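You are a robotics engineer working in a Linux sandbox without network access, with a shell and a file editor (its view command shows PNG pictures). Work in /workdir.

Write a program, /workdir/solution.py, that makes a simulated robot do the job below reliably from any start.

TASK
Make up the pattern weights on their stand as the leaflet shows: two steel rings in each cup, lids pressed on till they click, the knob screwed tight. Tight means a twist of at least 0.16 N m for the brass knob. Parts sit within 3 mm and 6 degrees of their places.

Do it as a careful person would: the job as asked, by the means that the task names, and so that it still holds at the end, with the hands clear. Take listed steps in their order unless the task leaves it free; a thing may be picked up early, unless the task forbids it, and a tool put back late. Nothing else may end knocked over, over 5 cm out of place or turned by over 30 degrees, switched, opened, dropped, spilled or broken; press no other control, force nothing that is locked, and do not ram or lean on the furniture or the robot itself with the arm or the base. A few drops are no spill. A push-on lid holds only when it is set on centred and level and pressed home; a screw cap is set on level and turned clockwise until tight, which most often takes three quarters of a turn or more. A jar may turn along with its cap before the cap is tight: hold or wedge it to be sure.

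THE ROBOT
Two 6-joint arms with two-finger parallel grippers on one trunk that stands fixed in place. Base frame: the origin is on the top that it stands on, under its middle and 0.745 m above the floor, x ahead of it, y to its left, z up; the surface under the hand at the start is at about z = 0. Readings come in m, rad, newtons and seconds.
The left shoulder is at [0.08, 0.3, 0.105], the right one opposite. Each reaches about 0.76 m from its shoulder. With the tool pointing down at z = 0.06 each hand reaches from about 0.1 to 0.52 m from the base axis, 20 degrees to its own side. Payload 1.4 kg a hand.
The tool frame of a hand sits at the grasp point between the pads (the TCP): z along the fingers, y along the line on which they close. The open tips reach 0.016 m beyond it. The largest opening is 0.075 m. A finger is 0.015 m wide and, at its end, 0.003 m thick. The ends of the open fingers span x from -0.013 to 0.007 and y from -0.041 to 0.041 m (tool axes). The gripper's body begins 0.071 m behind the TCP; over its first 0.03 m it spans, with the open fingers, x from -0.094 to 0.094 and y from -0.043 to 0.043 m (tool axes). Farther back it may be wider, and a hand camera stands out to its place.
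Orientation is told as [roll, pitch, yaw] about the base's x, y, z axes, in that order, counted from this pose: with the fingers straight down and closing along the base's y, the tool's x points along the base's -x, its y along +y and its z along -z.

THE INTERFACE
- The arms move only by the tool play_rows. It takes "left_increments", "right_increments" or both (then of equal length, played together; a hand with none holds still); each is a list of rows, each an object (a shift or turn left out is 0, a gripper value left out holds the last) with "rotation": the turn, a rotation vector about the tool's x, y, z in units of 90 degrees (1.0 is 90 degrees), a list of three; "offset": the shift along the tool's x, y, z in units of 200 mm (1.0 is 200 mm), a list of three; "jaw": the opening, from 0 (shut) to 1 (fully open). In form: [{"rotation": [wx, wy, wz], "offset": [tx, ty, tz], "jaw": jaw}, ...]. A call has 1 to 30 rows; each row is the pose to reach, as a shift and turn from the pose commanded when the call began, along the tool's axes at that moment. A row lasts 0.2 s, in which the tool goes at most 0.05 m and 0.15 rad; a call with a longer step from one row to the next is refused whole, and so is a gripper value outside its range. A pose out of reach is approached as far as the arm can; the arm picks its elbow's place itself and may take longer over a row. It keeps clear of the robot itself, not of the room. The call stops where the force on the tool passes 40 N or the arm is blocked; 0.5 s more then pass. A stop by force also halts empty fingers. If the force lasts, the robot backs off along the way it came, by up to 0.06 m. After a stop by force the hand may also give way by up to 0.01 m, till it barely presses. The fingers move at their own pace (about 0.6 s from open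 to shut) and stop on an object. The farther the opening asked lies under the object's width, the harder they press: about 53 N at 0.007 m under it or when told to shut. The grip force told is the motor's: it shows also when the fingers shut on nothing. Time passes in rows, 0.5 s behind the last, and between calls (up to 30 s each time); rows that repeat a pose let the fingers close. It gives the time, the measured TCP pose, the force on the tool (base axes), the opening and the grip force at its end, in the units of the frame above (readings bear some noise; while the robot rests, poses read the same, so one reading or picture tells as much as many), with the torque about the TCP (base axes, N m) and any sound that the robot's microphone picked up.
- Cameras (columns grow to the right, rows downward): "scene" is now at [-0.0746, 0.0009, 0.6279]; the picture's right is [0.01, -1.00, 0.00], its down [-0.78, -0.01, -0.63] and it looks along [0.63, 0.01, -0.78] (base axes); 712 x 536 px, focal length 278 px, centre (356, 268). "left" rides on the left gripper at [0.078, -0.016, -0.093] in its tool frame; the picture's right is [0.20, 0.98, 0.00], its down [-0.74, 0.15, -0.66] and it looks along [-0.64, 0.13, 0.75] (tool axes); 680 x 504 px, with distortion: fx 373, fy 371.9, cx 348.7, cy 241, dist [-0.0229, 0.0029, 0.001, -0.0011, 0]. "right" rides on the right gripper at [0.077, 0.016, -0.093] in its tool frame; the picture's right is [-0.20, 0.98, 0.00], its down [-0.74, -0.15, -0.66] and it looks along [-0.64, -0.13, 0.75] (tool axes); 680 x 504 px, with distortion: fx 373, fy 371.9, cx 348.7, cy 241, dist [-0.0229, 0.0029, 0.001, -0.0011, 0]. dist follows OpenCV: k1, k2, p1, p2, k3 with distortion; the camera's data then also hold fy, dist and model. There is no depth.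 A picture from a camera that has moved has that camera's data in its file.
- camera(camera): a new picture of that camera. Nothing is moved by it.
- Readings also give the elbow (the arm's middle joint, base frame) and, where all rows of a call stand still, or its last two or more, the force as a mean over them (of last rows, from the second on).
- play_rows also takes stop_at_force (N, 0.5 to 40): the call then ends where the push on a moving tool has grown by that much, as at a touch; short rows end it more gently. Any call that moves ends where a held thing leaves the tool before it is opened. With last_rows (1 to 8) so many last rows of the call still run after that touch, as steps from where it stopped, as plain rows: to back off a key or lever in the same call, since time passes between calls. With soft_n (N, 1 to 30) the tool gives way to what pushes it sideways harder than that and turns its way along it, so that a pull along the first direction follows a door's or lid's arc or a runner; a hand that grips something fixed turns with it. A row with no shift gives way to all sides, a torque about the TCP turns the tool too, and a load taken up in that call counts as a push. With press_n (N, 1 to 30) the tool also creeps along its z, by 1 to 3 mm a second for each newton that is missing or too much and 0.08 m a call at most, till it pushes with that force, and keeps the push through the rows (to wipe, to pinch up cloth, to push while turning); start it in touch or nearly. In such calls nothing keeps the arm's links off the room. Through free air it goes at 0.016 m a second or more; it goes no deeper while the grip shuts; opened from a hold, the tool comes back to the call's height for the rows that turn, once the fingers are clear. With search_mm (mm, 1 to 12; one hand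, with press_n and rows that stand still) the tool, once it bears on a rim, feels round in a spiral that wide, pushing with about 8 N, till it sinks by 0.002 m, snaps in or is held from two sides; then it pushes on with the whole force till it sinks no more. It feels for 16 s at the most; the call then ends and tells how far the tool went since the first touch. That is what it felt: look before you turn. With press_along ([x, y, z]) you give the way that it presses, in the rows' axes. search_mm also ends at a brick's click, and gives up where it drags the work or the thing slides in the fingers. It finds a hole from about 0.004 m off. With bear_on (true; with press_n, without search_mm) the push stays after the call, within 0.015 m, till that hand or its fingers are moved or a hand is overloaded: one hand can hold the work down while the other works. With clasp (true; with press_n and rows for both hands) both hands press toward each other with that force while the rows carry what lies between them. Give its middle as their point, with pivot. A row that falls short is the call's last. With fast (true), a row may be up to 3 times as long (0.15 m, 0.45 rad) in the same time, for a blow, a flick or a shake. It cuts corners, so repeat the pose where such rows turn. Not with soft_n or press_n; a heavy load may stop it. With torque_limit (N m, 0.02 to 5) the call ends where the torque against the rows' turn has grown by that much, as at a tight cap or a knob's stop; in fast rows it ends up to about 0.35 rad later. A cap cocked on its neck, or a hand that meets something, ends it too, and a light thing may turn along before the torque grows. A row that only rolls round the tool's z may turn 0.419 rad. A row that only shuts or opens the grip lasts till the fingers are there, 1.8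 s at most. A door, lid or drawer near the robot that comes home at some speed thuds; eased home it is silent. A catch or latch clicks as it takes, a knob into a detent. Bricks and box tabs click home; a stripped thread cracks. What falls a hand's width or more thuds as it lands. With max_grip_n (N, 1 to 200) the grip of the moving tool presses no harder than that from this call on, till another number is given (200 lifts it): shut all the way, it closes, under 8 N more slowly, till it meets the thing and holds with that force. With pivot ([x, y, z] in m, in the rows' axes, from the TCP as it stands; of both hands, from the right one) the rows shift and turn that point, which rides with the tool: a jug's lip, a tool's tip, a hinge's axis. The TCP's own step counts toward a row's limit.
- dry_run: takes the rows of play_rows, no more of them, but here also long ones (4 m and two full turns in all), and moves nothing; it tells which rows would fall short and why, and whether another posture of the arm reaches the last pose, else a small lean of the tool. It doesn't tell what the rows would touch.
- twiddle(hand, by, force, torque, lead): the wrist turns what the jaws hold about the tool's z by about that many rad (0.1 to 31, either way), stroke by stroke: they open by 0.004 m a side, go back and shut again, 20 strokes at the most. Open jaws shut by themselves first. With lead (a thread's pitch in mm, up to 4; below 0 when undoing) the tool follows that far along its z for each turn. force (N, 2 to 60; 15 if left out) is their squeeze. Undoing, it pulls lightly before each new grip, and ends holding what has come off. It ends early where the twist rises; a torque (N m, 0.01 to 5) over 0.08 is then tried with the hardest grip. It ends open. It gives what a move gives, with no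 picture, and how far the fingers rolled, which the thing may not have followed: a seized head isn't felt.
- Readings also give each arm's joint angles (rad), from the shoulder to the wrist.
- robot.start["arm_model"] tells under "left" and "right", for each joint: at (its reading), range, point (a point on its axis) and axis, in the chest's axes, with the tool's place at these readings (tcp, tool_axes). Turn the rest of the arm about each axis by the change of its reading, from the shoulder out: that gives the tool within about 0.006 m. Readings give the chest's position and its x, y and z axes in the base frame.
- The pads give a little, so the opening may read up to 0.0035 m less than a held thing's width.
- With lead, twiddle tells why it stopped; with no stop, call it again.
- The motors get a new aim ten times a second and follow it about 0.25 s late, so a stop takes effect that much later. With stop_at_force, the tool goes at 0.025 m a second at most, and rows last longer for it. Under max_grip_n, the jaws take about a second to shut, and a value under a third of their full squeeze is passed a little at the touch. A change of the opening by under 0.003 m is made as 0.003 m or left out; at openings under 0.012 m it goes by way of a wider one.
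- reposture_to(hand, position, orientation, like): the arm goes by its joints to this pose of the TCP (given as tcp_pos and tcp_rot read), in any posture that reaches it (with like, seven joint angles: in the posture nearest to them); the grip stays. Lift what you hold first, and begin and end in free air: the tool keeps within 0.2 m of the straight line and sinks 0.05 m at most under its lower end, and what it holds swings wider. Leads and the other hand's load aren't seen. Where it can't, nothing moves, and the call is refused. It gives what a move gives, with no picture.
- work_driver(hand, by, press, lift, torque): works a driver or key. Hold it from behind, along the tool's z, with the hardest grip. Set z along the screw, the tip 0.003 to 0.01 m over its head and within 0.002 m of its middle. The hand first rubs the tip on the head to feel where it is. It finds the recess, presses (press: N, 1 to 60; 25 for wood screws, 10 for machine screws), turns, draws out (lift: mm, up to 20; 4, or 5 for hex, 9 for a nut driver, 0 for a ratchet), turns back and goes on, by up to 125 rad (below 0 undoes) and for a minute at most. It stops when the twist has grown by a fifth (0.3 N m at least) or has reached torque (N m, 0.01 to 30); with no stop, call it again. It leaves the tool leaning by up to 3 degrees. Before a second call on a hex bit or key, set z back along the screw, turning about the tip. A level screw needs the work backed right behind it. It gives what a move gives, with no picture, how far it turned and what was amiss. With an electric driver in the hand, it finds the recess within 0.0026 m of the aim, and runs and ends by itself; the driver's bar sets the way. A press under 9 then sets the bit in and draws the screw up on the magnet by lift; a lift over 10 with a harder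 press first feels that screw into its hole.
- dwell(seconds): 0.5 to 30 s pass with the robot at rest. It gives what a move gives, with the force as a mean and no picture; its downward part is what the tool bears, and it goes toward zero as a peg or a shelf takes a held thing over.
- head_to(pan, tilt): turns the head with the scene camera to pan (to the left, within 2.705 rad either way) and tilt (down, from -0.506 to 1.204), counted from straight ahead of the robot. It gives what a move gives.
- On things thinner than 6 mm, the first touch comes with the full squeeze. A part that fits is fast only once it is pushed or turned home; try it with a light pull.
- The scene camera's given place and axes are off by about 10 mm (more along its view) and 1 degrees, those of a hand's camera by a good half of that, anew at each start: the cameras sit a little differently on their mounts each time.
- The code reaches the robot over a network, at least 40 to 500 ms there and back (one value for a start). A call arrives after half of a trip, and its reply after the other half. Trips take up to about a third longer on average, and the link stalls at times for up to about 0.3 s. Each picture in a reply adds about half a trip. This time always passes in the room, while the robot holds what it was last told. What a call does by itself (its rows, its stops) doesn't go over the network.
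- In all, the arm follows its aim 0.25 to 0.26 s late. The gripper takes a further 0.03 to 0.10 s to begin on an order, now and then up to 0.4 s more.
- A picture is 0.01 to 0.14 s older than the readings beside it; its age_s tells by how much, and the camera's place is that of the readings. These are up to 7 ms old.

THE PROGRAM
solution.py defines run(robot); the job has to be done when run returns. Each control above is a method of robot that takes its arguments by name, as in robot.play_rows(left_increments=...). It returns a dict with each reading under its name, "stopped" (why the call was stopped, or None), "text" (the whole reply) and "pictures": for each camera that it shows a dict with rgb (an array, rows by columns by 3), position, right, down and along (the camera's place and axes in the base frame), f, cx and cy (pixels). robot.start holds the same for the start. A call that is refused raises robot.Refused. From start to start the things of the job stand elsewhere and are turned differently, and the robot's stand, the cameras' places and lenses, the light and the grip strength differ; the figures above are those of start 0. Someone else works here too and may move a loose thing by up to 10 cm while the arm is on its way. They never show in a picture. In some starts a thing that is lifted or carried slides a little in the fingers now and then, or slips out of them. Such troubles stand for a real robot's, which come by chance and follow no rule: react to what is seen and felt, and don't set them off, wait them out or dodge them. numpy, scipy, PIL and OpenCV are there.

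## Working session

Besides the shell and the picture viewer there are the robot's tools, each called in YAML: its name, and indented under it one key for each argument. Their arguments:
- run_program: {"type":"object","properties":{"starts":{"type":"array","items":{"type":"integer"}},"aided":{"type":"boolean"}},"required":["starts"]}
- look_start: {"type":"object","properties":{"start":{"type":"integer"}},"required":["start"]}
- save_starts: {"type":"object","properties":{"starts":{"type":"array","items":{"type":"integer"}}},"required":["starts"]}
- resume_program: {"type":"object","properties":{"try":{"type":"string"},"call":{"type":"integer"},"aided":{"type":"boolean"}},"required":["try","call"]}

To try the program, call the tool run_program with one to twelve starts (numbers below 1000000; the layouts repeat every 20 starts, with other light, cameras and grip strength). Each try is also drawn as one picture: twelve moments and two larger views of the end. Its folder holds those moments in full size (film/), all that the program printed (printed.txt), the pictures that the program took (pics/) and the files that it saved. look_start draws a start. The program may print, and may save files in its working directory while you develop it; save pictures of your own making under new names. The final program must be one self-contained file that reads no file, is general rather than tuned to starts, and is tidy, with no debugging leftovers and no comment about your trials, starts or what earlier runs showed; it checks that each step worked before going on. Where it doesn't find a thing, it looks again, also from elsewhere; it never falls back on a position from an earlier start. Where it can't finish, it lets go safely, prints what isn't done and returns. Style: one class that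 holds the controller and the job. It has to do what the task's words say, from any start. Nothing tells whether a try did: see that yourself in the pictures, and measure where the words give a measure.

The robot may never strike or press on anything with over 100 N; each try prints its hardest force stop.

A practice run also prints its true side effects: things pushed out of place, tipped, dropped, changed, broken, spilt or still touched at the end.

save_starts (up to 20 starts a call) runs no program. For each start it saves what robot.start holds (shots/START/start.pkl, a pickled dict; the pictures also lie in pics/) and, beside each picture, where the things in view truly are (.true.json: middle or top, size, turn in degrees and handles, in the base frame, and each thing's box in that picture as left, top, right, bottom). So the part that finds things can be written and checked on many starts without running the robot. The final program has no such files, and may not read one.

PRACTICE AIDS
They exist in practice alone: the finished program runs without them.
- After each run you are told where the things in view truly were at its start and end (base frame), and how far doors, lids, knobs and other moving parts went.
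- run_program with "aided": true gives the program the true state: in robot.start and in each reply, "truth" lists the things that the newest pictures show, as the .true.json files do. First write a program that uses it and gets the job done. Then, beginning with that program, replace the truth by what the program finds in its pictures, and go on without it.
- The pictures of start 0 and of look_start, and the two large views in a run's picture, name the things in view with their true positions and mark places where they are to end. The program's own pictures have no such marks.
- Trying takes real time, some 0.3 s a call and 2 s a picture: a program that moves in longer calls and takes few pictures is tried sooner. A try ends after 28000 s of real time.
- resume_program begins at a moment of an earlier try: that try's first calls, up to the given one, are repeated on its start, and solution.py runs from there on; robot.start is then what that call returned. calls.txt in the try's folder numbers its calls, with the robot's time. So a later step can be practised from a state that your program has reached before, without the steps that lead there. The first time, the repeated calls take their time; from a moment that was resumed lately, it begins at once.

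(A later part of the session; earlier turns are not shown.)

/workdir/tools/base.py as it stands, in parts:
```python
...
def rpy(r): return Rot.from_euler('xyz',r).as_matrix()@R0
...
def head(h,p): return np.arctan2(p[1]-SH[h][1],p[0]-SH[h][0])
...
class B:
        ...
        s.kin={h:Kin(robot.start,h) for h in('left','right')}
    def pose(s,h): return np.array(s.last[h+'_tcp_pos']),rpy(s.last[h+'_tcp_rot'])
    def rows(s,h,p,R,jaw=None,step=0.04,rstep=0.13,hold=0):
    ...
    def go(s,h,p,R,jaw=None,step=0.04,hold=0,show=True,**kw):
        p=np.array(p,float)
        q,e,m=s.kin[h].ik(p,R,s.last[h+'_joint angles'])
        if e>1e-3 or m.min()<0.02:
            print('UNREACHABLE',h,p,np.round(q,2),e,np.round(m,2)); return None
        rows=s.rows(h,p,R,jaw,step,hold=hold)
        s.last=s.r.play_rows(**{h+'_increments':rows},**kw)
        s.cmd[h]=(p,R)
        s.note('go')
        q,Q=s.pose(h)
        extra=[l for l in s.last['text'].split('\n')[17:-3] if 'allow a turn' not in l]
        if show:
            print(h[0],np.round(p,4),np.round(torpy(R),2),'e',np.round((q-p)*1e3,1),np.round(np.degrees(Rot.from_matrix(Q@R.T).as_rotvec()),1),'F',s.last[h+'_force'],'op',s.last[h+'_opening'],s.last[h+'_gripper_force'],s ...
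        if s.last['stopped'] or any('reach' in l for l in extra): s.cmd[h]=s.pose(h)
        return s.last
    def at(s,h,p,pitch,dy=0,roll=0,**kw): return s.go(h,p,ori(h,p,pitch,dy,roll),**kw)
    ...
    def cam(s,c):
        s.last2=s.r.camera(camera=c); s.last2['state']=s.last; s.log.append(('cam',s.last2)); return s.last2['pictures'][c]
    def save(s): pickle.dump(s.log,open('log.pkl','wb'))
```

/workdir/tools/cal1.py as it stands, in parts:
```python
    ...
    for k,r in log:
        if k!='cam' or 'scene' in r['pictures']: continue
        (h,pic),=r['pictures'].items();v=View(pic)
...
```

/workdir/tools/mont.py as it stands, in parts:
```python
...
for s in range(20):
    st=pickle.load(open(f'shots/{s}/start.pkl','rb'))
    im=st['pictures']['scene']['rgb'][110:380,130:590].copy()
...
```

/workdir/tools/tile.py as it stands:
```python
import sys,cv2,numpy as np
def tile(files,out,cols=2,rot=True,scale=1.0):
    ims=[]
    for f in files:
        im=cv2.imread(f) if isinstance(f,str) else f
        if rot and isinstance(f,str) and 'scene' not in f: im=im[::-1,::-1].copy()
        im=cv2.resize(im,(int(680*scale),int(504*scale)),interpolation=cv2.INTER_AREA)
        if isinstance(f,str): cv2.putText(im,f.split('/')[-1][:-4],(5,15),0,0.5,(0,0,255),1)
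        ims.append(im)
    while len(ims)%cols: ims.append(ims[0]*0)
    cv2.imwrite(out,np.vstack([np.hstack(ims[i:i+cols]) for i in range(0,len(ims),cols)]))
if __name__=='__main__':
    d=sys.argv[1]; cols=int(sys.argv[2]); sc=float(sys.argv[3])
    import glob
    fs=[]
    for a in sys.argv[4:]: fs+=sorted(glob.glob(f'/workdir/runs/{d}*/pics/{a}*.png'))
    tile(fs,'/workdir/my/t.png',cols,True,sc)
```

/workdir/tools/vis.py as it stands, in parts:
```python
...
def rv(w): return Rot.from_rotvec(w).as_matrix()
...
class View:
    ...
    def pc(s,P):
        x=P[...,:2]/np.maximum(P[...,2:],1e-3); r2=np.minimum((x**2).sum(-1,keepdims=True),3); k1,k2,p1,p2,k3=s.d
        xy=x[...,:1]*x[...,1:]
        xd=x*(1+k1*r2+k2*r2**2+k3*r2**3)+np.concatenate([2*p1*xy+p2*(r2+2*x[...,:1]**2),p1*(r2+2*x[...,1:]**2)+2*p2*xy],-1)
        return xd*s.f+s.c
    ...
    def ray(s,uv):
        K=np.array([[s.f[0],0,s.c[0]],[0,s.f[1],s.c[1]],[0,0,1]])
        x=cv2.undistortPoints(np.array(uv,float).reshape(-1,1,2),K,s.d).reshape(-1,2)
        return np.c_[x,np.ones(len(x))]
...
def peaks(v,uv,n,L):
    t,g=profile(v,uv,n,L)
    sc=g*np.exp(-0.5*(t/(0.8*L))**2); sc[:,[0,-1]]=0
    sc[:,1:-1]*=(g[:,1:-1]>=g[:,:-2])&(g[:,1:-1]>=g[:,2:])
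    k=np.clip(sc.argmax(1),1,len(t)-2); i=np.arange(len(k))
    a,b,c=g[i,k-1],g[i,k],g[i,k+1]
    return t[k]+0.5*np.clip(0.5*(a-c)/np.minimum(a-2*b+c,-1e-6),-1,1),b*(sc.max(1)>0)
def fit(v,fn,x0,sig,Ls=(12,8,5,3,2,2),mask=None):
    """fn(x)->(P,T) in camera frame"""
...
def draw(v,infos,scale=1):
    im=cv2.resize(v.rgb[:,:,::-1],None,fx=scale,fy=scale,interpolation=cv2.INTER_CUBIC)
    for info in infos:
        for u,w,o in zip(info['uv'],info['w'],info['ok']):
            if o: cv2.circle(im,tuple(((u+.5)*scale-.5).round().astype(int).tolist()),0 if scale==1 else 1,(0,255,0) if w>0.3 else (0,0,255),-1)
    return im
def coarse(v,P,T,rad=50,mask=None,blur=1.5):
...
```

View /workdir/my/t.png

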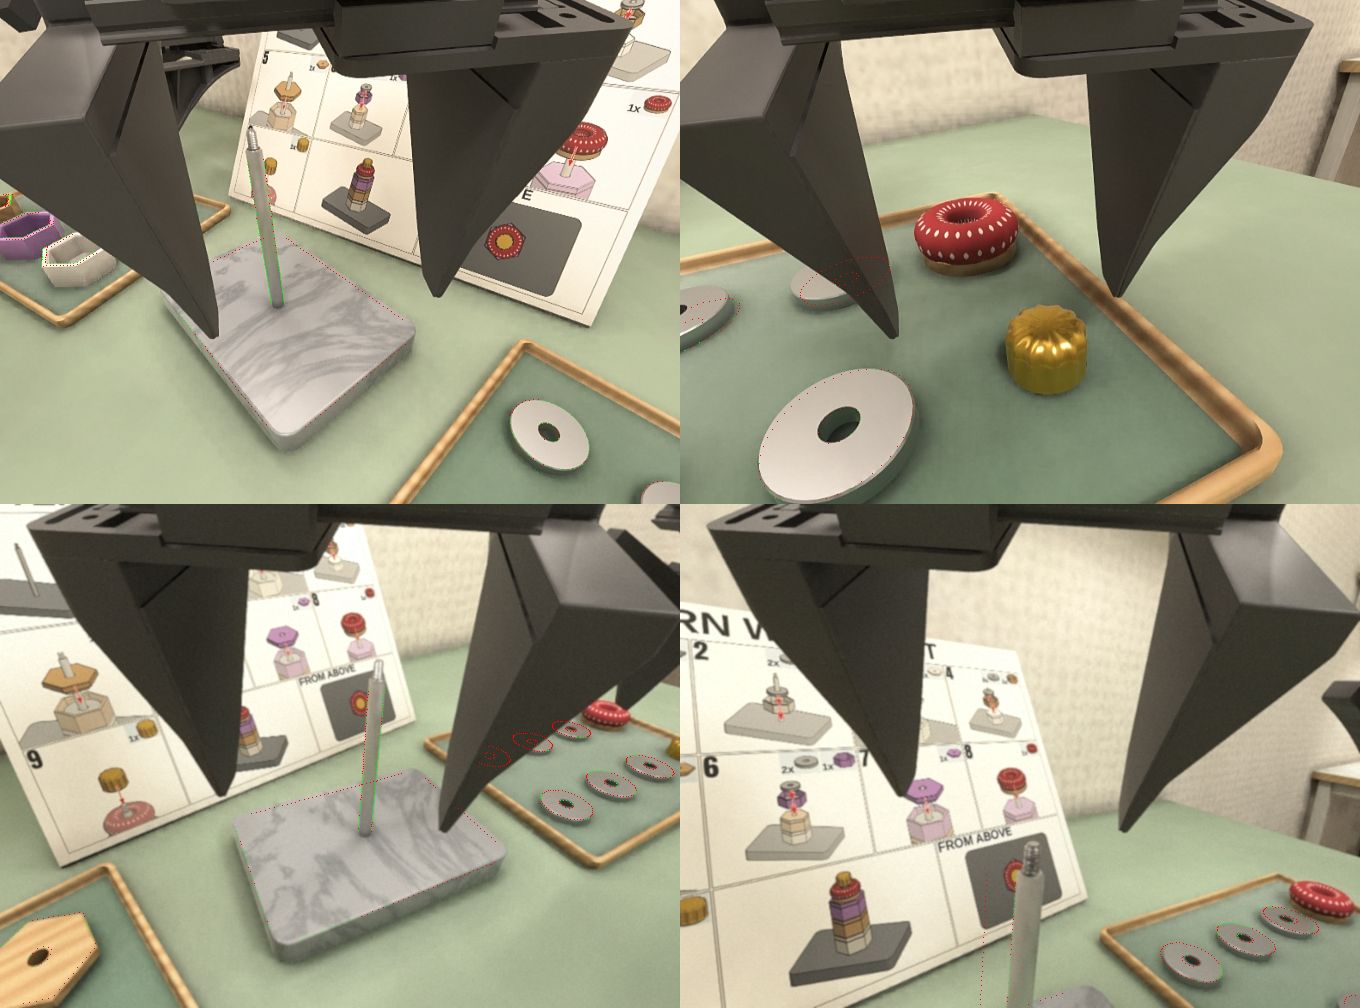

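```bash
cd /workdir; cat > solution.py <<'E'
import sys,os; sys.path.insert(0,'/workdir/tools')
from base import *
def run(robot):
    b=B(robot)
    T=robot.start['truth']
    def C(n): return np.array([t for t in T if t['name']==n][0]['centre'])*[1,1,0]
    S=C('weight stand')
    for h,s in(('right',-1),('left',1)):
        p=[0.33,s*0.36,0.16]
        for j in(1,.75,.6,.37,.15,0):
            b.go(h,p,rpy([0,-0.5,s*0.3]),jaw=j,hold=4); b.cam(h)
        b.go(h,p,rpy([0,-0.5,s*0.3]),jaw=1,hold=4)
    # side views
    b.go('left',[0.30,0.20,0.17],rpy([0,-0.5,0]),jaw=0.75,hold=3)
    b.go('right',[0.28,-0.08,0.26],rpy([0,-0.8,1.0]));b.go('right',[0.27,0.02,0.30],rpy([0,-0.8,1.35])); b.cam('right')
    b.go('right',[0.20,0.02,0.30],rpy([0,-0.8,1.35])); b.cam('right')
    b.go('right',[0.33,0.02,0.30],rpy([0,-0.8,1.45])); b.cam('right');b.cam('scene')
    b.go('right',[0.28,-0.15,0.22],rpy([0,-0.6,0.6]))
    b.go('left',[0.30,0.25,0.17],rpy([0,-0.5,0]),jaw=1,hold=3)
    for h,c in(('right',C('ring tray')),('left',C('cup tray'))):
        for d,pit,dy in(([0,0,.14],0.1,0),([0,0,.08],0,0),([0,0,.14],0.1,0),([0,.04,.1],0.3,0),([0,-.04,.1],0.3,0),([0,0,.12],0.1,0.6),([0,0,.12],0.1,1.2),([0,0,.12],0.1,0),([0,0,.12],0.1,-0.6),([0,0,.12],0.1,-1.2),([0,0,.12],0.1,0),([0,0,.09],0.6,0),([0,0,.09],0.6,0.6),([0,0,.09],0.6,-0.6),([0,0,.12],0.1,0)):
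            b.at(h,c+d,pit,dy); b.cam(h)
        a=head(h,S); u=np.array([np.cos(a),np.sin(a),0])
        for back,z,pit,dy in((.15,.14,.2,0),(.08,.12,.2,0),(.08,.2,.4,0),(.08,.14,.6,0),(.08,.14,.5,.5),(.08,.14,.5,-.5),(.15,.14,.2,0)):
            b.at(h,S+[0,0,z]-u*back,pit,dy); b.cam(h)
        b.at(h,c+[0,0,.14],0.1)
    b.save()
E
```

```text
(no output)
```

run_program:
  starts: [1,3]
  aided: true

```text
start 1: the program crashed; ended at 41 s after 37 calls; force stops 0; side effects: none; picture: runs/006_start1/film.png
truly, at the start (base frame, m): weight stand middle [0.356, -0.032, 0.083], turned -82.0 degrees; weight cup middle [0.345, 0.164, 0.018], turned -77.0 degrees; steel ring middle [0.325, -0.211, 0.009], turned -85.0 degrees; steel ring middle [0.42, -0.204, 0.009], turned -85.0 degrees; weight cup middle [0.304, 0.344, 0.018], turned -77.0 degrees; steel ring middle [0.331, -0.283, 0.009], turned -85.0 degrees; steel ring middle [0.426, -0.275, 0.009], turned -85.0 degrees; weight cup middle [0.324, 0.254, 0.018], turned -77.0 degrees; steel ring middle [0.337, -0.355, 0.009], turned -85.0 degrees; steel ring middle [0.431, -0.347, 0.009], turned -85.0 degrees; ring pincushion middle [0.437, -0.416, 0.018], turned -85.0 degrees; weight lid middle [0.422, 0.276, 0.012], turned -77.0 degrees; weight lid middle [0.442, 0.187, 0.012], turned -77.0 degrees; weight lid middle [0.401, 0.366, 0.012], turned -77.0 degrees; brass knob middle [0.342, -0.423, 0.015], turned -85.0 degrees; cup tray middle [0.373, 0.265, 0.007], turned -77.0 degrees
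truly, at the end (base frame, m): weight stand middle [0.356, -0.032, 0.083], turned -82.0 degrees; weight cup middle [0.345, 0.164, 0.018], turned -77.0 degrees; steel ring middle [0.325, -0.211, 0.009], turned -85.0 degrees; steel ring middle [0.42, -0.204, 0.009], turned -85.0 degrees; weight cup middle [0.304, 0.344, 0.018], turned -77.0 degrees; steel ring middle [0.331, -0.283, 0.009], turned -85.0 degrees; steel ring middle [0.426, -0.275, 0.009], turned -85.0 degrees; weight cup middle [0.324, 0.254, 0.018], turned -77.0 degrees; steel ring middle [0.337, -0.355, 0.009], turned -85.0 degrees; steel ring middle [0.431, -0.347, 0.009], turned -85.0 degrees; ring pincushion middle [0.437, -0.416, 0.018], turned -85.0 degrees; weight lid middle [0.422, 0.276, 0.012], turned -77.0 degrees; weight lid middle [0.442, 0.187, 0.012], turned -77.0 degrees; weight lid middle [0.401, 0.366, 0.012], turned -77.0 degrees; brass knob middle [0.342, -0.423, 0.015], turned -85.0 degrees; cup tray middle [0.373, 0.265, 0.007], turned -77.0 degrees
elbow: [0.0132, -0.2901, 0.36]']
l [0.33 0.36 0.16] [-0.  -0.5  0.3] e [-0.6 -2.2 -1.3] [-0.3  0.7 -0.7] F [-0.4, 0.3, 0.7] op 0.0281 0.1  ['right_joint angles: [-0.202, -0.262, 0.0, 1.946, 0.97, 1.614, 0.082]', 'right_elbow: [0.0132, -0.2901, 0.36]']
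l [0.33 0.36 0.16] [-0.  -0.5  0.3] e [-0.6 -2.2 -1.3] [-0.3  0.7 -0.7] F [-0.6, 0.0, 0.4] op 0.0109 0.1  ['right_joint angles: [-0.202, -0.262, 0.0, 1.946, 0.97, 1.614, 0.082]', 'right_elbow: [0.0132, -0.2901, 0.36]']
l [0.33 0.36 0.16] [-0.  -0.5  0.3] e [-0.6 -2.3 -1.3] [-0.3  0.7 -0.7] F [0.9, 0.2, -0.2] op 0.0 45.1  ['right_joint angles: [-0.202, -0.262, 0.0, 1.946, 0.969, 1.614, 0.082]', 'right_elbow: [0.0132, -0.2901, 0.36]']
l [0.33 0.36 0.16] [-0.  -0.5  0.3] e [-0.7 -2.3 -1.3] [-0.2  0.7 -0.7] F [0.3, 0.2, -0.2] op 0.075 0.0  ['right_joint angles: [-0.202, -0.262, 0.0, 1.946, 0.969, 1.614, 0.082]', 'right_elbow: [0.0132, -0.2901, 0.36]']
l [0.3  0.2  0.17] [ 0.  -0.5  0. ] e [-0.8 -0.6 -1. ] [-0.7 -0.3 -0.1] F [-0.9, -0.5, -1.1] op 0.0559 0.0  ['right_joint angles: [-0.202, -0.262, 0.0, 1.946, 0.969, 1.614, 0.082]', 'right_elbow: [0.0132, -0.2901, 0.36]']
r [ 0.28 -0.08  0.26] [-0.  -0.8  1. ] e [-2.3 -5.9 -4.5] [-0.7  0.6 -0.9] F [-0.2, -0.9, -0.9] op 0.075 0.2  
r [0.27 0.02 0.3 ] [ 0.   -0.8   1.35] e [ 2.  -3.5  1.2] [ 0.3 -0.2 -0.7] F [-0.3, -1.9, -3.1] op 0.075 0.0  
r [0.2  0.02 0.3 ] [ 0.   -0.8   1.35] e [ 0.2 -1.3 -1.6] [-0.5  0.4  0.3] F [1.0, 0.8, 1.7] op 0.075 0.0  
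r [0.33 0.02 0.3 ] [ 0.   -0.8   1.45] e [-1.6 -0.7  1.4] [ 0.3 -0.4 -0.3] F [-2.4, -1.8, -2.6] op 0.075 0.1  
r [ 0.28 -0.15  0.22] [ 0.  -0.6  0.6] e [0.5 1.3 0.5] [0.  0.1 1. ] F [1.0, 0.8, 0.6] op 0.075 0.1  
l [0.3  0.25 0.17] [ 0.  -0.5  0. ] e [ 1.2 -0.8  1. ] [0.4 0.1 0.3] F [0.8, -1.0, 0.5] op 0.075 0.1  ['right_joint angles: [0.597, -0.34, 0.0, 1.787, 1.096, 1.559, -0.014]', 'right_elbow: [0.004, -0.3378, 0.354]']
Traceback (most recent call last):
  File "solution.py", line 20, in run
    for h,c in(('right',C('ring tray')),('left',C('cup tray'))):
                        ~^^^^^^^^^^^^^
  File "solution.py", line 6, in C
    def C(n): return np.array([t for t in T if t['name']==n][0]['centre'])*[1,1,0]
                              ~~~~~~~~~~~~~~~~~~~~~~~~~~~~~~^^^
IndexError: list index out of range

start 3: the program ran to its end; ended at 155 s after 127 calls; force stops 0; side effects: none; picture: runs/006_start3/film.png
truly, at the start (base frame, m): weight stand middle [0.288, -0.018, 0.083], turned -95.0 degrees; weight cup middle [0.26, 0.169, 0.018], turned -91.0 degrees; steel ring middle [0.263, -0.229, 0.009], turned -86.0 degrees; steel ring middle [0.357, -0.222, 0.009], turned -86.0 degrees; weight cup middle [0.264, 0.353, 0.018], turned -91.0 degrees; steel ring middle [0.268, -0.301, 0.009], turned -86.0 degrees; steel ring middle [0.363, -0.293, 0.009], turned -86.0 degrees; weight cup middle [0.262, 0.261, 0.018], turned -91.0 degrees; steel ring middle [0.274, -0.372, 0.009], turned -86.0 degrees; steel ring middle [0.368, -0.365, 0.009], turned -86.0 degrees; ring pincushion middle [0.374, -0.434, 0.018], turned -86.0 degrees; weight lid middle [0.362, 0.258, 0.012], turned -91.0 degrees; weight lid middle [0.36, 0.166,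 0.012], turned -91.0 degrees; weight lid middle [0.364, 0.35, 0.012], turned -91.0 degrees; ring tray middle [0.32, -0.33, 0.007], turned -86.0 degrees; cup tray middle [0.312, 0.26, 0.007], turned -91.0 degrees
truly, at the end (base frame, m): weight stand middle [0.288, -0.018, 0.083], turned -95.0 degrees; weight cup middle [0.26, 0.169, 0.018], turned -91.0 degrees; steel ring middle [0.263, -0.229, 0.009], turned -86.0 degrees; steel ring middle [0.357, -0.222, 0.009], turned -86.0 degrees; weight cup middle [0.264, 0.353, 0.018], turned -91.0 degrees; steel ring middle [0.268, -0.301, 0.009], turned -86.0 degrees; steel ring middle [0.363, -0.293, 0.009], turned -86.0 degrees; weight cup middle [0.262, 0.261, 0.018], turned -91.0 degrees; steel ring middle [0.274, -0.372, 0.009], turned -86.0 degrees; steel ring middle [0.368, -0.365, 0.009], turned -86.0 degrees; ring pincushion middle [0.374, -0.434, 0.018], turned -86.0 degrees; weight lid middle [0.362, 0.258, 0.012], turned -91.0 degrees; weight lid middle [0.36, 0.166, 0.012], turned -91.0 degrees; weight lid middle [0.364, 0.35, 0.012], turned -91.0 degrees; brass knob middle [0.279, -0.441, 0.015], turned -86.0 degrees; cup tray middle [0.312, 0.26, 0.007], turned -91.0 degrees
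312 0.26  0.08 ] [ 0.    0.   -0.16] e [1.1 1.8 4.3] [ 0.2 -0.3  0.2] F [-1.1, -0.8, 1.3] op 0.0748 0.0  
l [0.312 0.26  0.14 ] [ 0.   -0.1  -0.16] e [ 2.6  0.9 -5.5] [0.5 0.4 0.1] F [2.4, -0.5, 0.1] op 0.0748 0.1  
l [0.312 0.3   0.1  ] [ 0.  -0.3  0. ] e [ 0.9 -0.2 -1. ] [ 0.3  0.8 -0.1] F [0.9, -0.4, 1.6] op 0.0748 0.1  
l [0.312 0.22  0.1  ] [ 0.   -0.3  -0.31] e [-4.6  2.9 -2.6] [0.3 0.9 0.3] F [0.7, 0.0, 0.3] op 0.0748 0.1  
l [0.312 0.26  0.12 ] [-0.   -0.1   0.44] e [-0.1 -1.3 -1.8] [-0.4 -0.3 -0.7] F [-1.2, -0.1, -1.3] op 0.0748 0.2  
l [0.312 0.26  0.12 ] [ 0.   -0.1   1.04] e [ 3.3 -4.  -0.8] [-0.3 -0.5 -0.8] F [-0.1, 0.3, -0.7] op 0.0748 0.1  
l [0.312 0.26  0.12 ] [ 0.   -0.1  -0.16] e [-4.   3.3 -0.4] [0.8 0.4 0.7] F [-0.7, 0.6, 1.0] op 0.0748 0.1  
l [0.312 0.26  0.12 ] [ 0.   -0.1  -0.76] e [ 2.4  1.7 -0.4] [ 0.4 -0.3  0.8] F [0.3, 0.3, 0.5] op 0.0748 0.0  
l [0.312 0.26  0.12 ] [ 0.   -0.1  -1.36] e [ 5.7  1.3 -0.9] [ 0.2 -0.4  0.6] F [2.1, -0.3, -0.4] op 0.0748 0.1  
l [0.312 0.26  0.12 ] [ 0.   -0.1  -0.16] e [-5.4 -0.6 -1.2] [-0.4  0.8 -0.7] F [-1.1, 0.9, -0.4] op 0.0748 0.0  
l [0.312 0.26  0.09 ] [-0.   -0.6  -0.16] e [-1.3 -0.7  0.7] [ 0.   0.8 -0.4] F [2.2, -0.9, 0.6] op 0.0748 0.1  
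l [0.312 0.26  0.09 ] [-0.   -0.6   0.44] e [-0.9 -0.2 -2.4] [-0.2 -0.3 -0.4] F [-0.9, 2.1, -0.3] op 0.0748 0.0  
l [0.312 0.26  0.09 ] [ 0.   -0.6  -0.76] e [-1.   0.  -2.3] [ 0.2 -0.5  0.3] F [-0.6, -0.3, -0.7] op 0.0748 0.0  
l [0.312 0.26  0.12 ] [ 0.   -0.1  -0.16] e [-0.7  0.9 -1.1] [-0.4 -0.6 -0.2] F [-1.7, -0.7, -1.4] op 0.0748 0.0  
l [0.2006 0.1039 0.14  ] [ 0.   -0.2  -0.95] e [-1.5  2.9 -1.8] [-0.   0.7  0.2] F [0.8, -0.4, 1.3] op 0.0748 0.1  
l [0.2414 0.047  0.12  ] [ 0.   -0.2  -0.95] e [-3.2  4.4 -1.6] [-0.   0.7  0. ] F [-1.4, 1.2, -0.7] op 0.0748 0.0  
l [0.2414 0.047  0.2   ] [ 0.   -0.4  -0.95] e [ 0.4 -1.6 -5.9] [ 0.4  0.6 -0.2] F [-0.4, 1.3, -2.7] op 0.0748 0.0  
l [0.2414 0.047  0.14  ] [ 0.   -0.6  -0.95] e [-1.2  0.1 -1.1] [ 0.6  0.6 -0.1] F [1.2, -2.2, 2.0] op 0.0748 0.0  
l [0.2414 0.047  0.14  ] [ 0.   -0.5  -0.45] e [ 0.5  0.6 -1.5] [-0.6 -0.1 -0.3] F [0.3, 1.0, -0.1] op 0.0748 0.0  
l [0.2414 0.047  0.14  ] [ 0.   -0.5  -1.45] e [-0.7 -0.  -1.9] [-0.2 -0.6  0.3] F [-1.7, 0.4, -1.3] op 0.0748 0.0  
l [0.2006 0.1039 0.14  ] [ 0.   -0.2  -0.95] e [-0.6 -1.3 -4.8] [ 0.1  0.3 -0.3] F [0.9, -0.4, 0.4] op 0.0748 0.0  
l [0.312 0.26  0.14 ] [ 0.   -0.1  -0.16] e [-0.8 -1.  -1.1] [-0.  -0.3 -0.7] F [-1.9, 0.5, -2.1] op 0.0748 0.2
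```

```bash
cd /workdir; ls runs
```

```text
002_start1
003_start17
004_start17
005_start17
006_start1
006_start3
```

```bash
cd /workdir; sed -i "s/split('\\\\n')\[17:-3\] if 'allow a turn' not in l/split('\\\\n')[17:-3] if 'allow a turn' not in l and not l.startswith(('right_','left_'))/" tools/base.py; python3 - <<'E'
import sys,glob; sys.path.insert(0,'tools')
from tile import tile
fs=sorted(glob.glob('runs/006_start3/pics/*.png'))[3:]
tile([fs[i] for i in(2,5,12,13,14,15)],'my/t.png',2)
E
```

```text
(no output)
```

View /workdir/my/t.png

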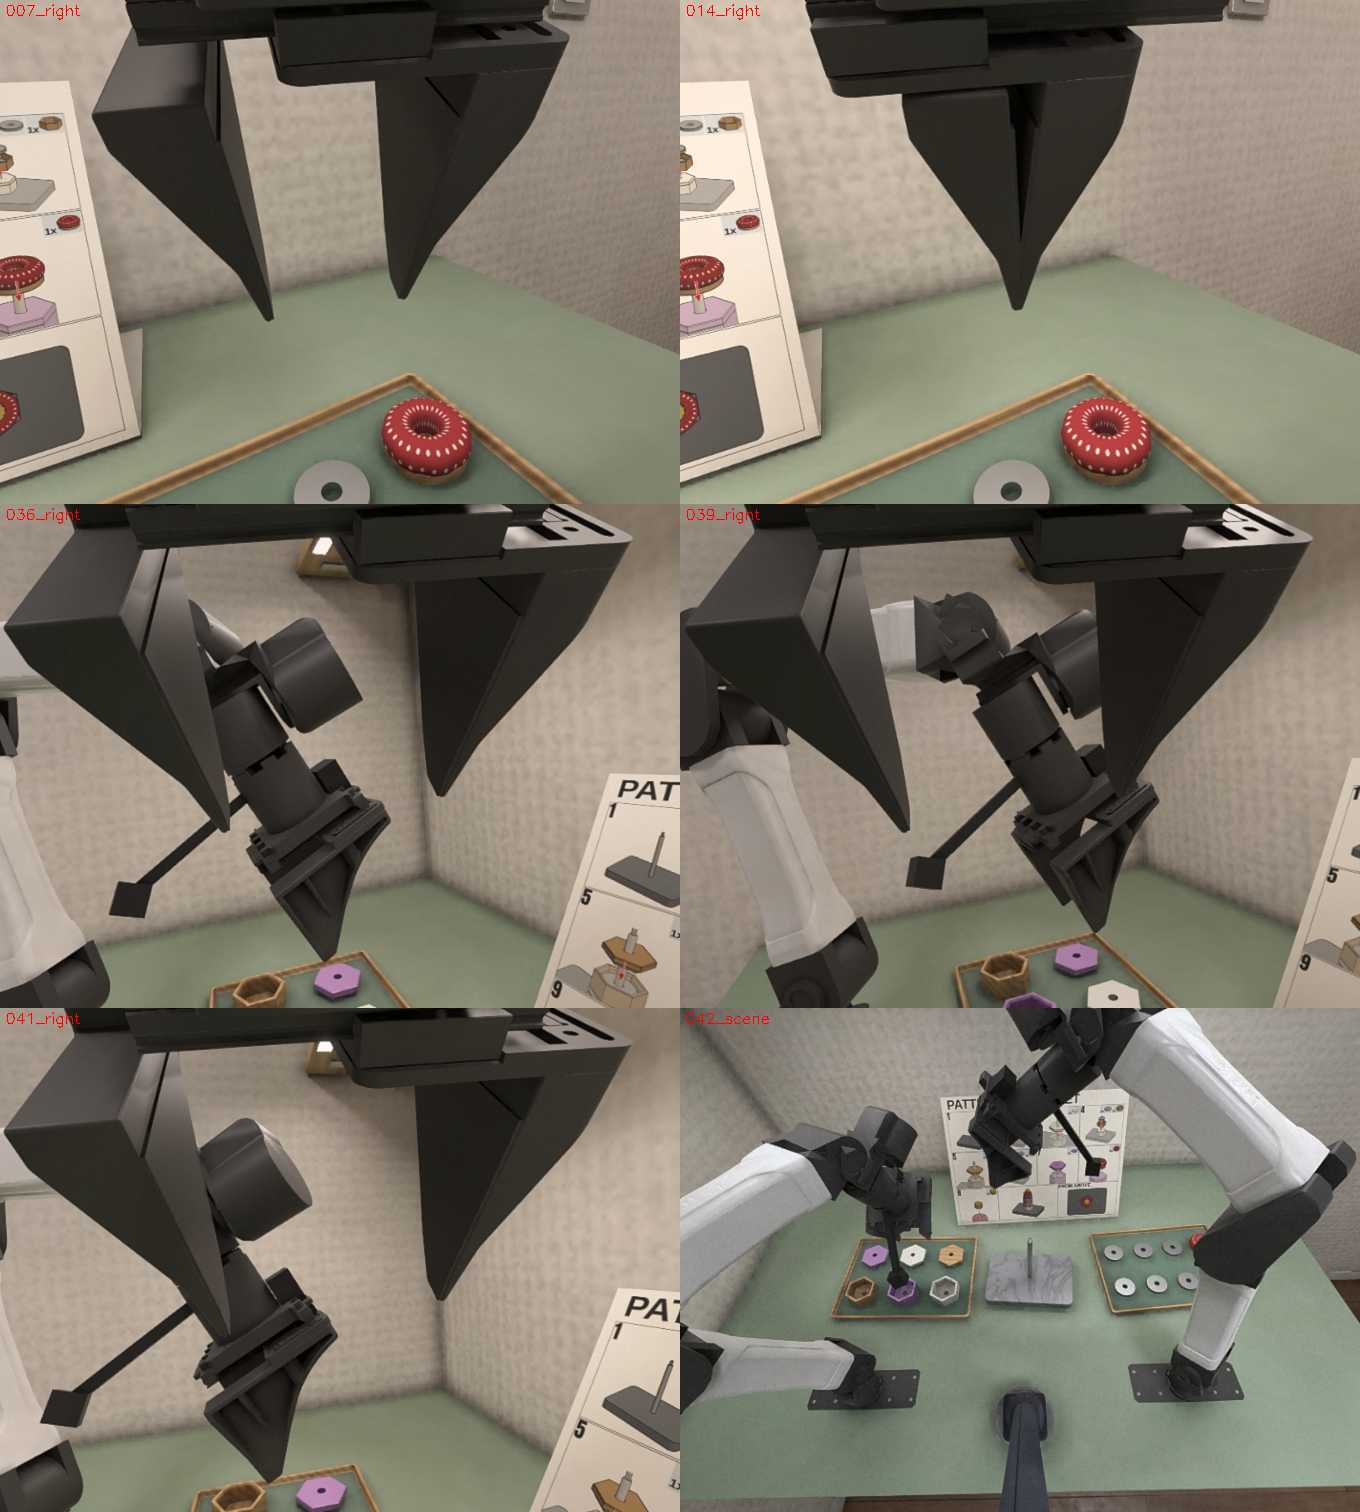

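```bash
cd /workdir; python3 - <<'E'
import cv2,numpy as np,glob
def crop(f,x,y,w,h,s,g=1):
    im=cv2.imread(f)[::-1,::-1][y:y+h,x:x+w]
    im=((im/255.)**g*255).astype(np.uint8)
    im=cv2.resize(im,None,fx=s,fy=s,interpolation=cv2.INTER_CUBIC)
    for i in range(0,w,20): cv2.putText(im,str(x+i),(i*s,10),0,0.35,(255,0,0),1); cv2.line(im,(i*s,0),(i*s,14),(255,0,0))
    for j in range(20,h,20): cv2.putText(im,str(y+j),(0,j*s),0,0.35,(255,0,0),1); cv2.line(im,(0,j*s),(14,j*s),(255,0,0))
    return im
a=crop('runs/006_start3/pics/007_right.png',200,210,260,120,4,0.5)
b=crop('runs/005_start17/pics/014_right.png',220,205,75,120,4)
c=crop('runs/006_start3/pics/041_right.png',190,350,160,130,4,0.5)
d=crop('runs/005_start17/pics/022_right.png',270,280,175,130,4)
cv2.imwrite('my/t.png',np.vstack([np.hstack([a,b]),np.hstack([c,d])]))
E
```

```text
(no output)
```

View /workdir/my/t.png

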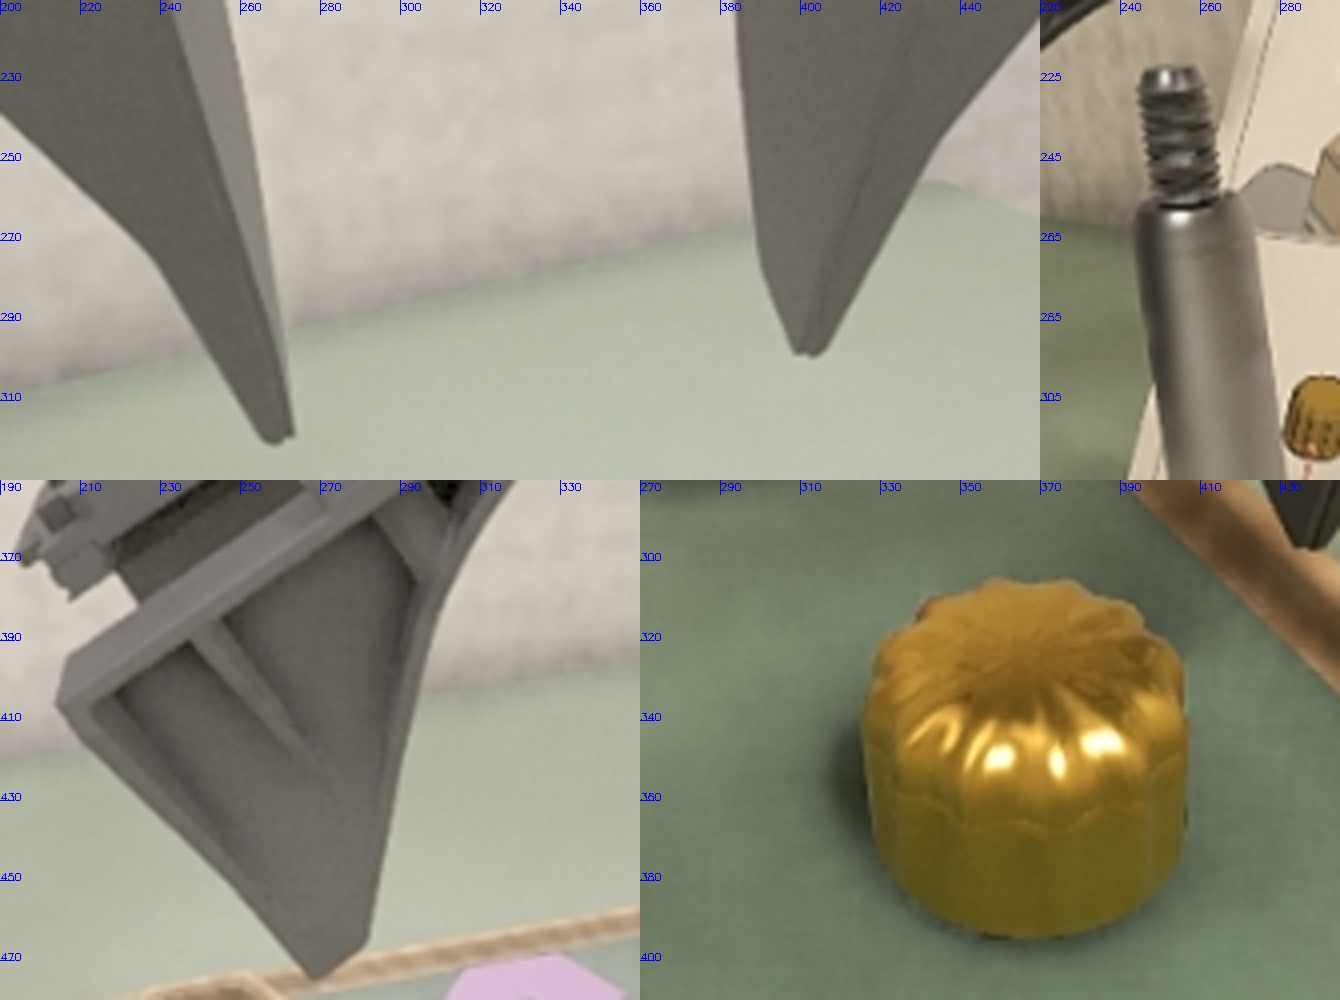

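```bash
cd /workdir; cat > tools/fing.py <<'E'
import sys,pickle,json,glob; sys.path.insert(0,'/workdir/tools')
from vis import *; from tile import tile; from kin import rpy
from scipy.optimize import least_squares
def mount(r,h,pic):
    v=View(pic);R=rpy(r[h+'_tcp_rot']);return R.T@v.R,R.T@(v.p-r[h+'_tcp_pos'])
data=[];M={'left':[],'right':[]}
for s in range(20):
    st=pickle.load(open(f'shots/{s}/start.pkl','rb'))
    for h in('left','right'):
        R,p=mount(st,h,st['pictures'][h]);M[h].append(np.r_[p,R.T.ravel()]);data.append((f'{s}{h}',h,View(st['pictures'][h]),st[h+'_opening']))
for h in M: print(h,np.round(np.mean(M[h],0),4),np.round(np.std(M[h],0),4))
NOM={}
for h in M:
    m=np.mean(M[h],0);u,_,w=np.linalg.svd(m[3:].reshape(3,3).T);NOM[h]=(u@w,m[:3])
log=pickle.load(open('runs/006_start3/log.pkl','rb'))
ser=[]
for k,r in [l for l in log if l[0]=='cam'][:12]:
    (h,pic),=r['pictures'].items();op=r['state'][h+'_opening']
    if op>0.02: ser.append((f'3{h}',h,View(pic),op))
# initial vertices: rotated pixel, side, y beyond pad
v0=ser[2][2];Rn,pn=NOM['right']
def back(px,y):
    d=Rn@v0.ray([679-px[0],503-px[1]])[0];return d/np.linalg.norm(d)
lines=[((115,156),(234,270),1,.095,.125),((240,278),(263,318),1,.127,.133),((238,112),(272,312),1,.12,.137),((378,105),(388,265),-1,.13,.14),((390,276),(397,296),-1,.14,.14),((520,133),(438,242),-1,.11,.135),((432,250),(408,296),-1,.135,.138)]
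side=np.array([l[2] for l in lines])
V0=np.array([[pn+back(l[0],0)*l[3],pn+back(l[1],0)*l[4]] for l in lines]);V0[:,:,1]-=side[:,None]*0.0225
def pts(V,op,h,n=14):
    t=(np.arange(n)+.5)/n;P=V[:,:1]+(V[:,1:]-V[:,:1])*t[None,:,None];P=P+(side*op/2)[:,None,None]*np.array([0,1,0])
    T=np.repeat((V[:,1]-V[:,0])[:,None],n,1);T/=np.linalg.norm(T,axis=2,keepdims=True)
    m=np.array([1,1 if h=='right' else -1,1]);return P.reshape(-1,3)*m,T.reshape(-1,3)*m
def incam(V,op,h,x):
    P,T=pts(V,op,h);R=rv(x[3:])@NOM[h][0];return (P-NOM[h][1]-x[:3])@R,T@R
def bundle(V,X,D,Ls,mp=1):
    keys=sorted(set(d[0] for d in D))
    for L in Ls:
        obs=[]
        for k,h,v,op in D:
            P,T=incam(V,op,h,X[k]);uv=v.pc(P);t=v.pc(P+T*1e-4)-uv;n=np.c_[-t[:,1],t[:,0]];n/=np.linalg.norm(n,axis=1,keepdims=True)
            d,g=peaks(v,uv,n,L);obs.append((uv+n*d[:,None],n,np.clip((g-.03)/.1,0,1)))
        def res(z):
            Vv=z[:V.size].reshape(V.shape)*1e-3;xs=z[V.size:].reshape(-1,6)
            o=[(((v.pc(incam(Vv,op,h,xs[keys.index(k)]*[1e-3,1e-3,1e-3,2e-3,2e-3,2e-3])[0])-u)*n).sum(1)*w) for (k,h,v,op),(u,n,w) in zip(D,obs)]
            o=np.concatenate(o);o=np.sign(o)*np.sqrt(np.log1p((o/(L/6))**2))*2
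            dv=(Vv-V0);tt=V0[:,1]-V0[:,0];tt/=np.linalg.norm(tt,axis=1,keepdims=True)
            return np.r_[o,dv.ravel()/0.03,(dv*tt[:,None]).sum(2).ravel()/0.003,(xs/3*mp).ravel()]
        z=np.r_[V.ravel()*1e3,np.array([X[k]/[1e-3,1e-3,1e-3,2e-3,2e-3,2e-3] for k in keys]).ravel()]
        r=least_squares(res,z,max_nfev=8);z=r.x;V=z[:V.size].reshape(V.shape)*1e-3
        for i,k in enumerate(keys): X[k]=z[V.size:].reshape(-1,6)[i]*[1e-3,1e-3,1e-3,2e-3,2e-3,2e-3]
        print(L,r.cost/len(D))
    return V
X={'3right':np.zeros(6)}
V=bundle(V0,X,ser[1:4],(10,8,6),3);V=bundle(V,X,ser[:4],(8,5,3,2),3)
def each(V):
  for k,h,v,op in data:
    best=None
    for dz in(-1,0,1):
        x=np.r_[NOM[h][0][:,2]*dz*.006,0,0,0];sh,sc=coarse(v,*incam(V,op,h,x),40,None,2)
        if best is None or sc>best[0]: best=(sc,x-np.r_[NOM[h][0]@[sh[0]*.125/373,sh[1]*.125/373,0],0,0,0])
    X[k],info=fit(v,lambda x:incam(V,op,h,x),best[1],[.004]*3+[.008]*3,(12,10,8,5,3,2))
each(V)
m=np.mean([X[k][:3]*[1,1 if h=='right' else -1,1] for k,h,_,_ in data],0);print('mean',m)
V=V-m;V0=V0-m
for k in X: X[k][:3]-=m*[1,1 if 'right' in k else -1,1]
V=bundle(V,X,data+ser,(4,2,2))
A=np.array([X[k] for k,h,_,_ in data]);print(np.round(A.mean(0)*1e3,2),np.round(A.std(0)*1e3,2))
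print(np.round(V*1e3,2).tolist())
pickle.dump((V,side,NOM,X),open('my/finger.pkl','wb'))
ims=[]
for k,h,v,op in [data[0],data[5],ser[3],ser[6]]:
    x,info=fit(v,lambda x:incam(V,op,h,x),X[k],[.004]*3+[.008]*3,(2,2));print(k,info['inl'],np.median(abs(info['r'])),np.round(info['sd']*1e3,2));ims.append(draw(v,[info])[::-1,::-1])
E
time python3 tools/fing.py
```

```text
left [ 7.730e-02 -1.580e-02 -9.360e-02  2.027e-01  9.792e-01  3.000e-04
 -7.385e-01  1.530e-01 -6.567e-01 -6.431e-01  1.329e-01  7.542e-01] [0.0008 0.0007 0.0006 0.0011 0.0002 0.0008 0.0006 0.001  0.0007 0.0007
 0.001  0.0006]
right [ 0.0773  0.016  -0.0931 -0.2027  0.9792  0.     -0.7385 -0.1528 -0.6567
 -0.6431 -0.1331  0.7541] [0.0004 0.0006 0.0002 0.0008 0.0002 0.0008 0.0006 0.0008 0.0007 0.0007
 0.0007 0.0006]
10 7.432443999335429
8 22.770072183146905
6 31.65777089340939
8 24.87634268174262
5 31.8005922127565
3 38.44201513903899
2 40.16686187906798
mean [-0.00060946 -0.00201185  0.00174926]
4 37.67946503925533
2 48.39859111985709
2 45.80809537271394
[ 0.06  0.4   0.16 -1.21  0.08 -1.02] [4.92 3.   4.49 4.72 6.43 7.24]
[[[6.46, 23.81, -50.38], [6.41, 3.97, -2.48]], [[6.27, 6.78, -6.03], [6.19, 3.53, 12.88]], [[-49.17, 2.3, -33.02], [-2.72, -0.46, 19.61]], [[-47.03, -1.99, -30.39], [-10.75, 0.28, 10.33]], [[-2.36, 0.05, 16.37], [1.53, -0.07, 16.59]], [[6.65, -21.73, -45.78], [6.35, -4.5, -3.95]], [[6.38, -6.74, -7.59], [6.32, -2.92, 14.05]]]
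0left 0.9285714285714286 0.07451166931896366 [0.27 0.73 0.27 3.04 2.68 4.87]
2right 0.9183673469387755 0.0527201602893156 [0.31 0.72 0.33 2.7  3.08 4.72]
3right 0.9489795918367347 0.07786513291561983 [0.47 0.4  0.53 1.9  4.   3.47]
3left 0.9285714285714286 0.05934210088227369 [0.31 0.43 0.35 2.   3.21 3.67]
real	0m59.145s
user	0m58.181s
sys	0m6.252s
```

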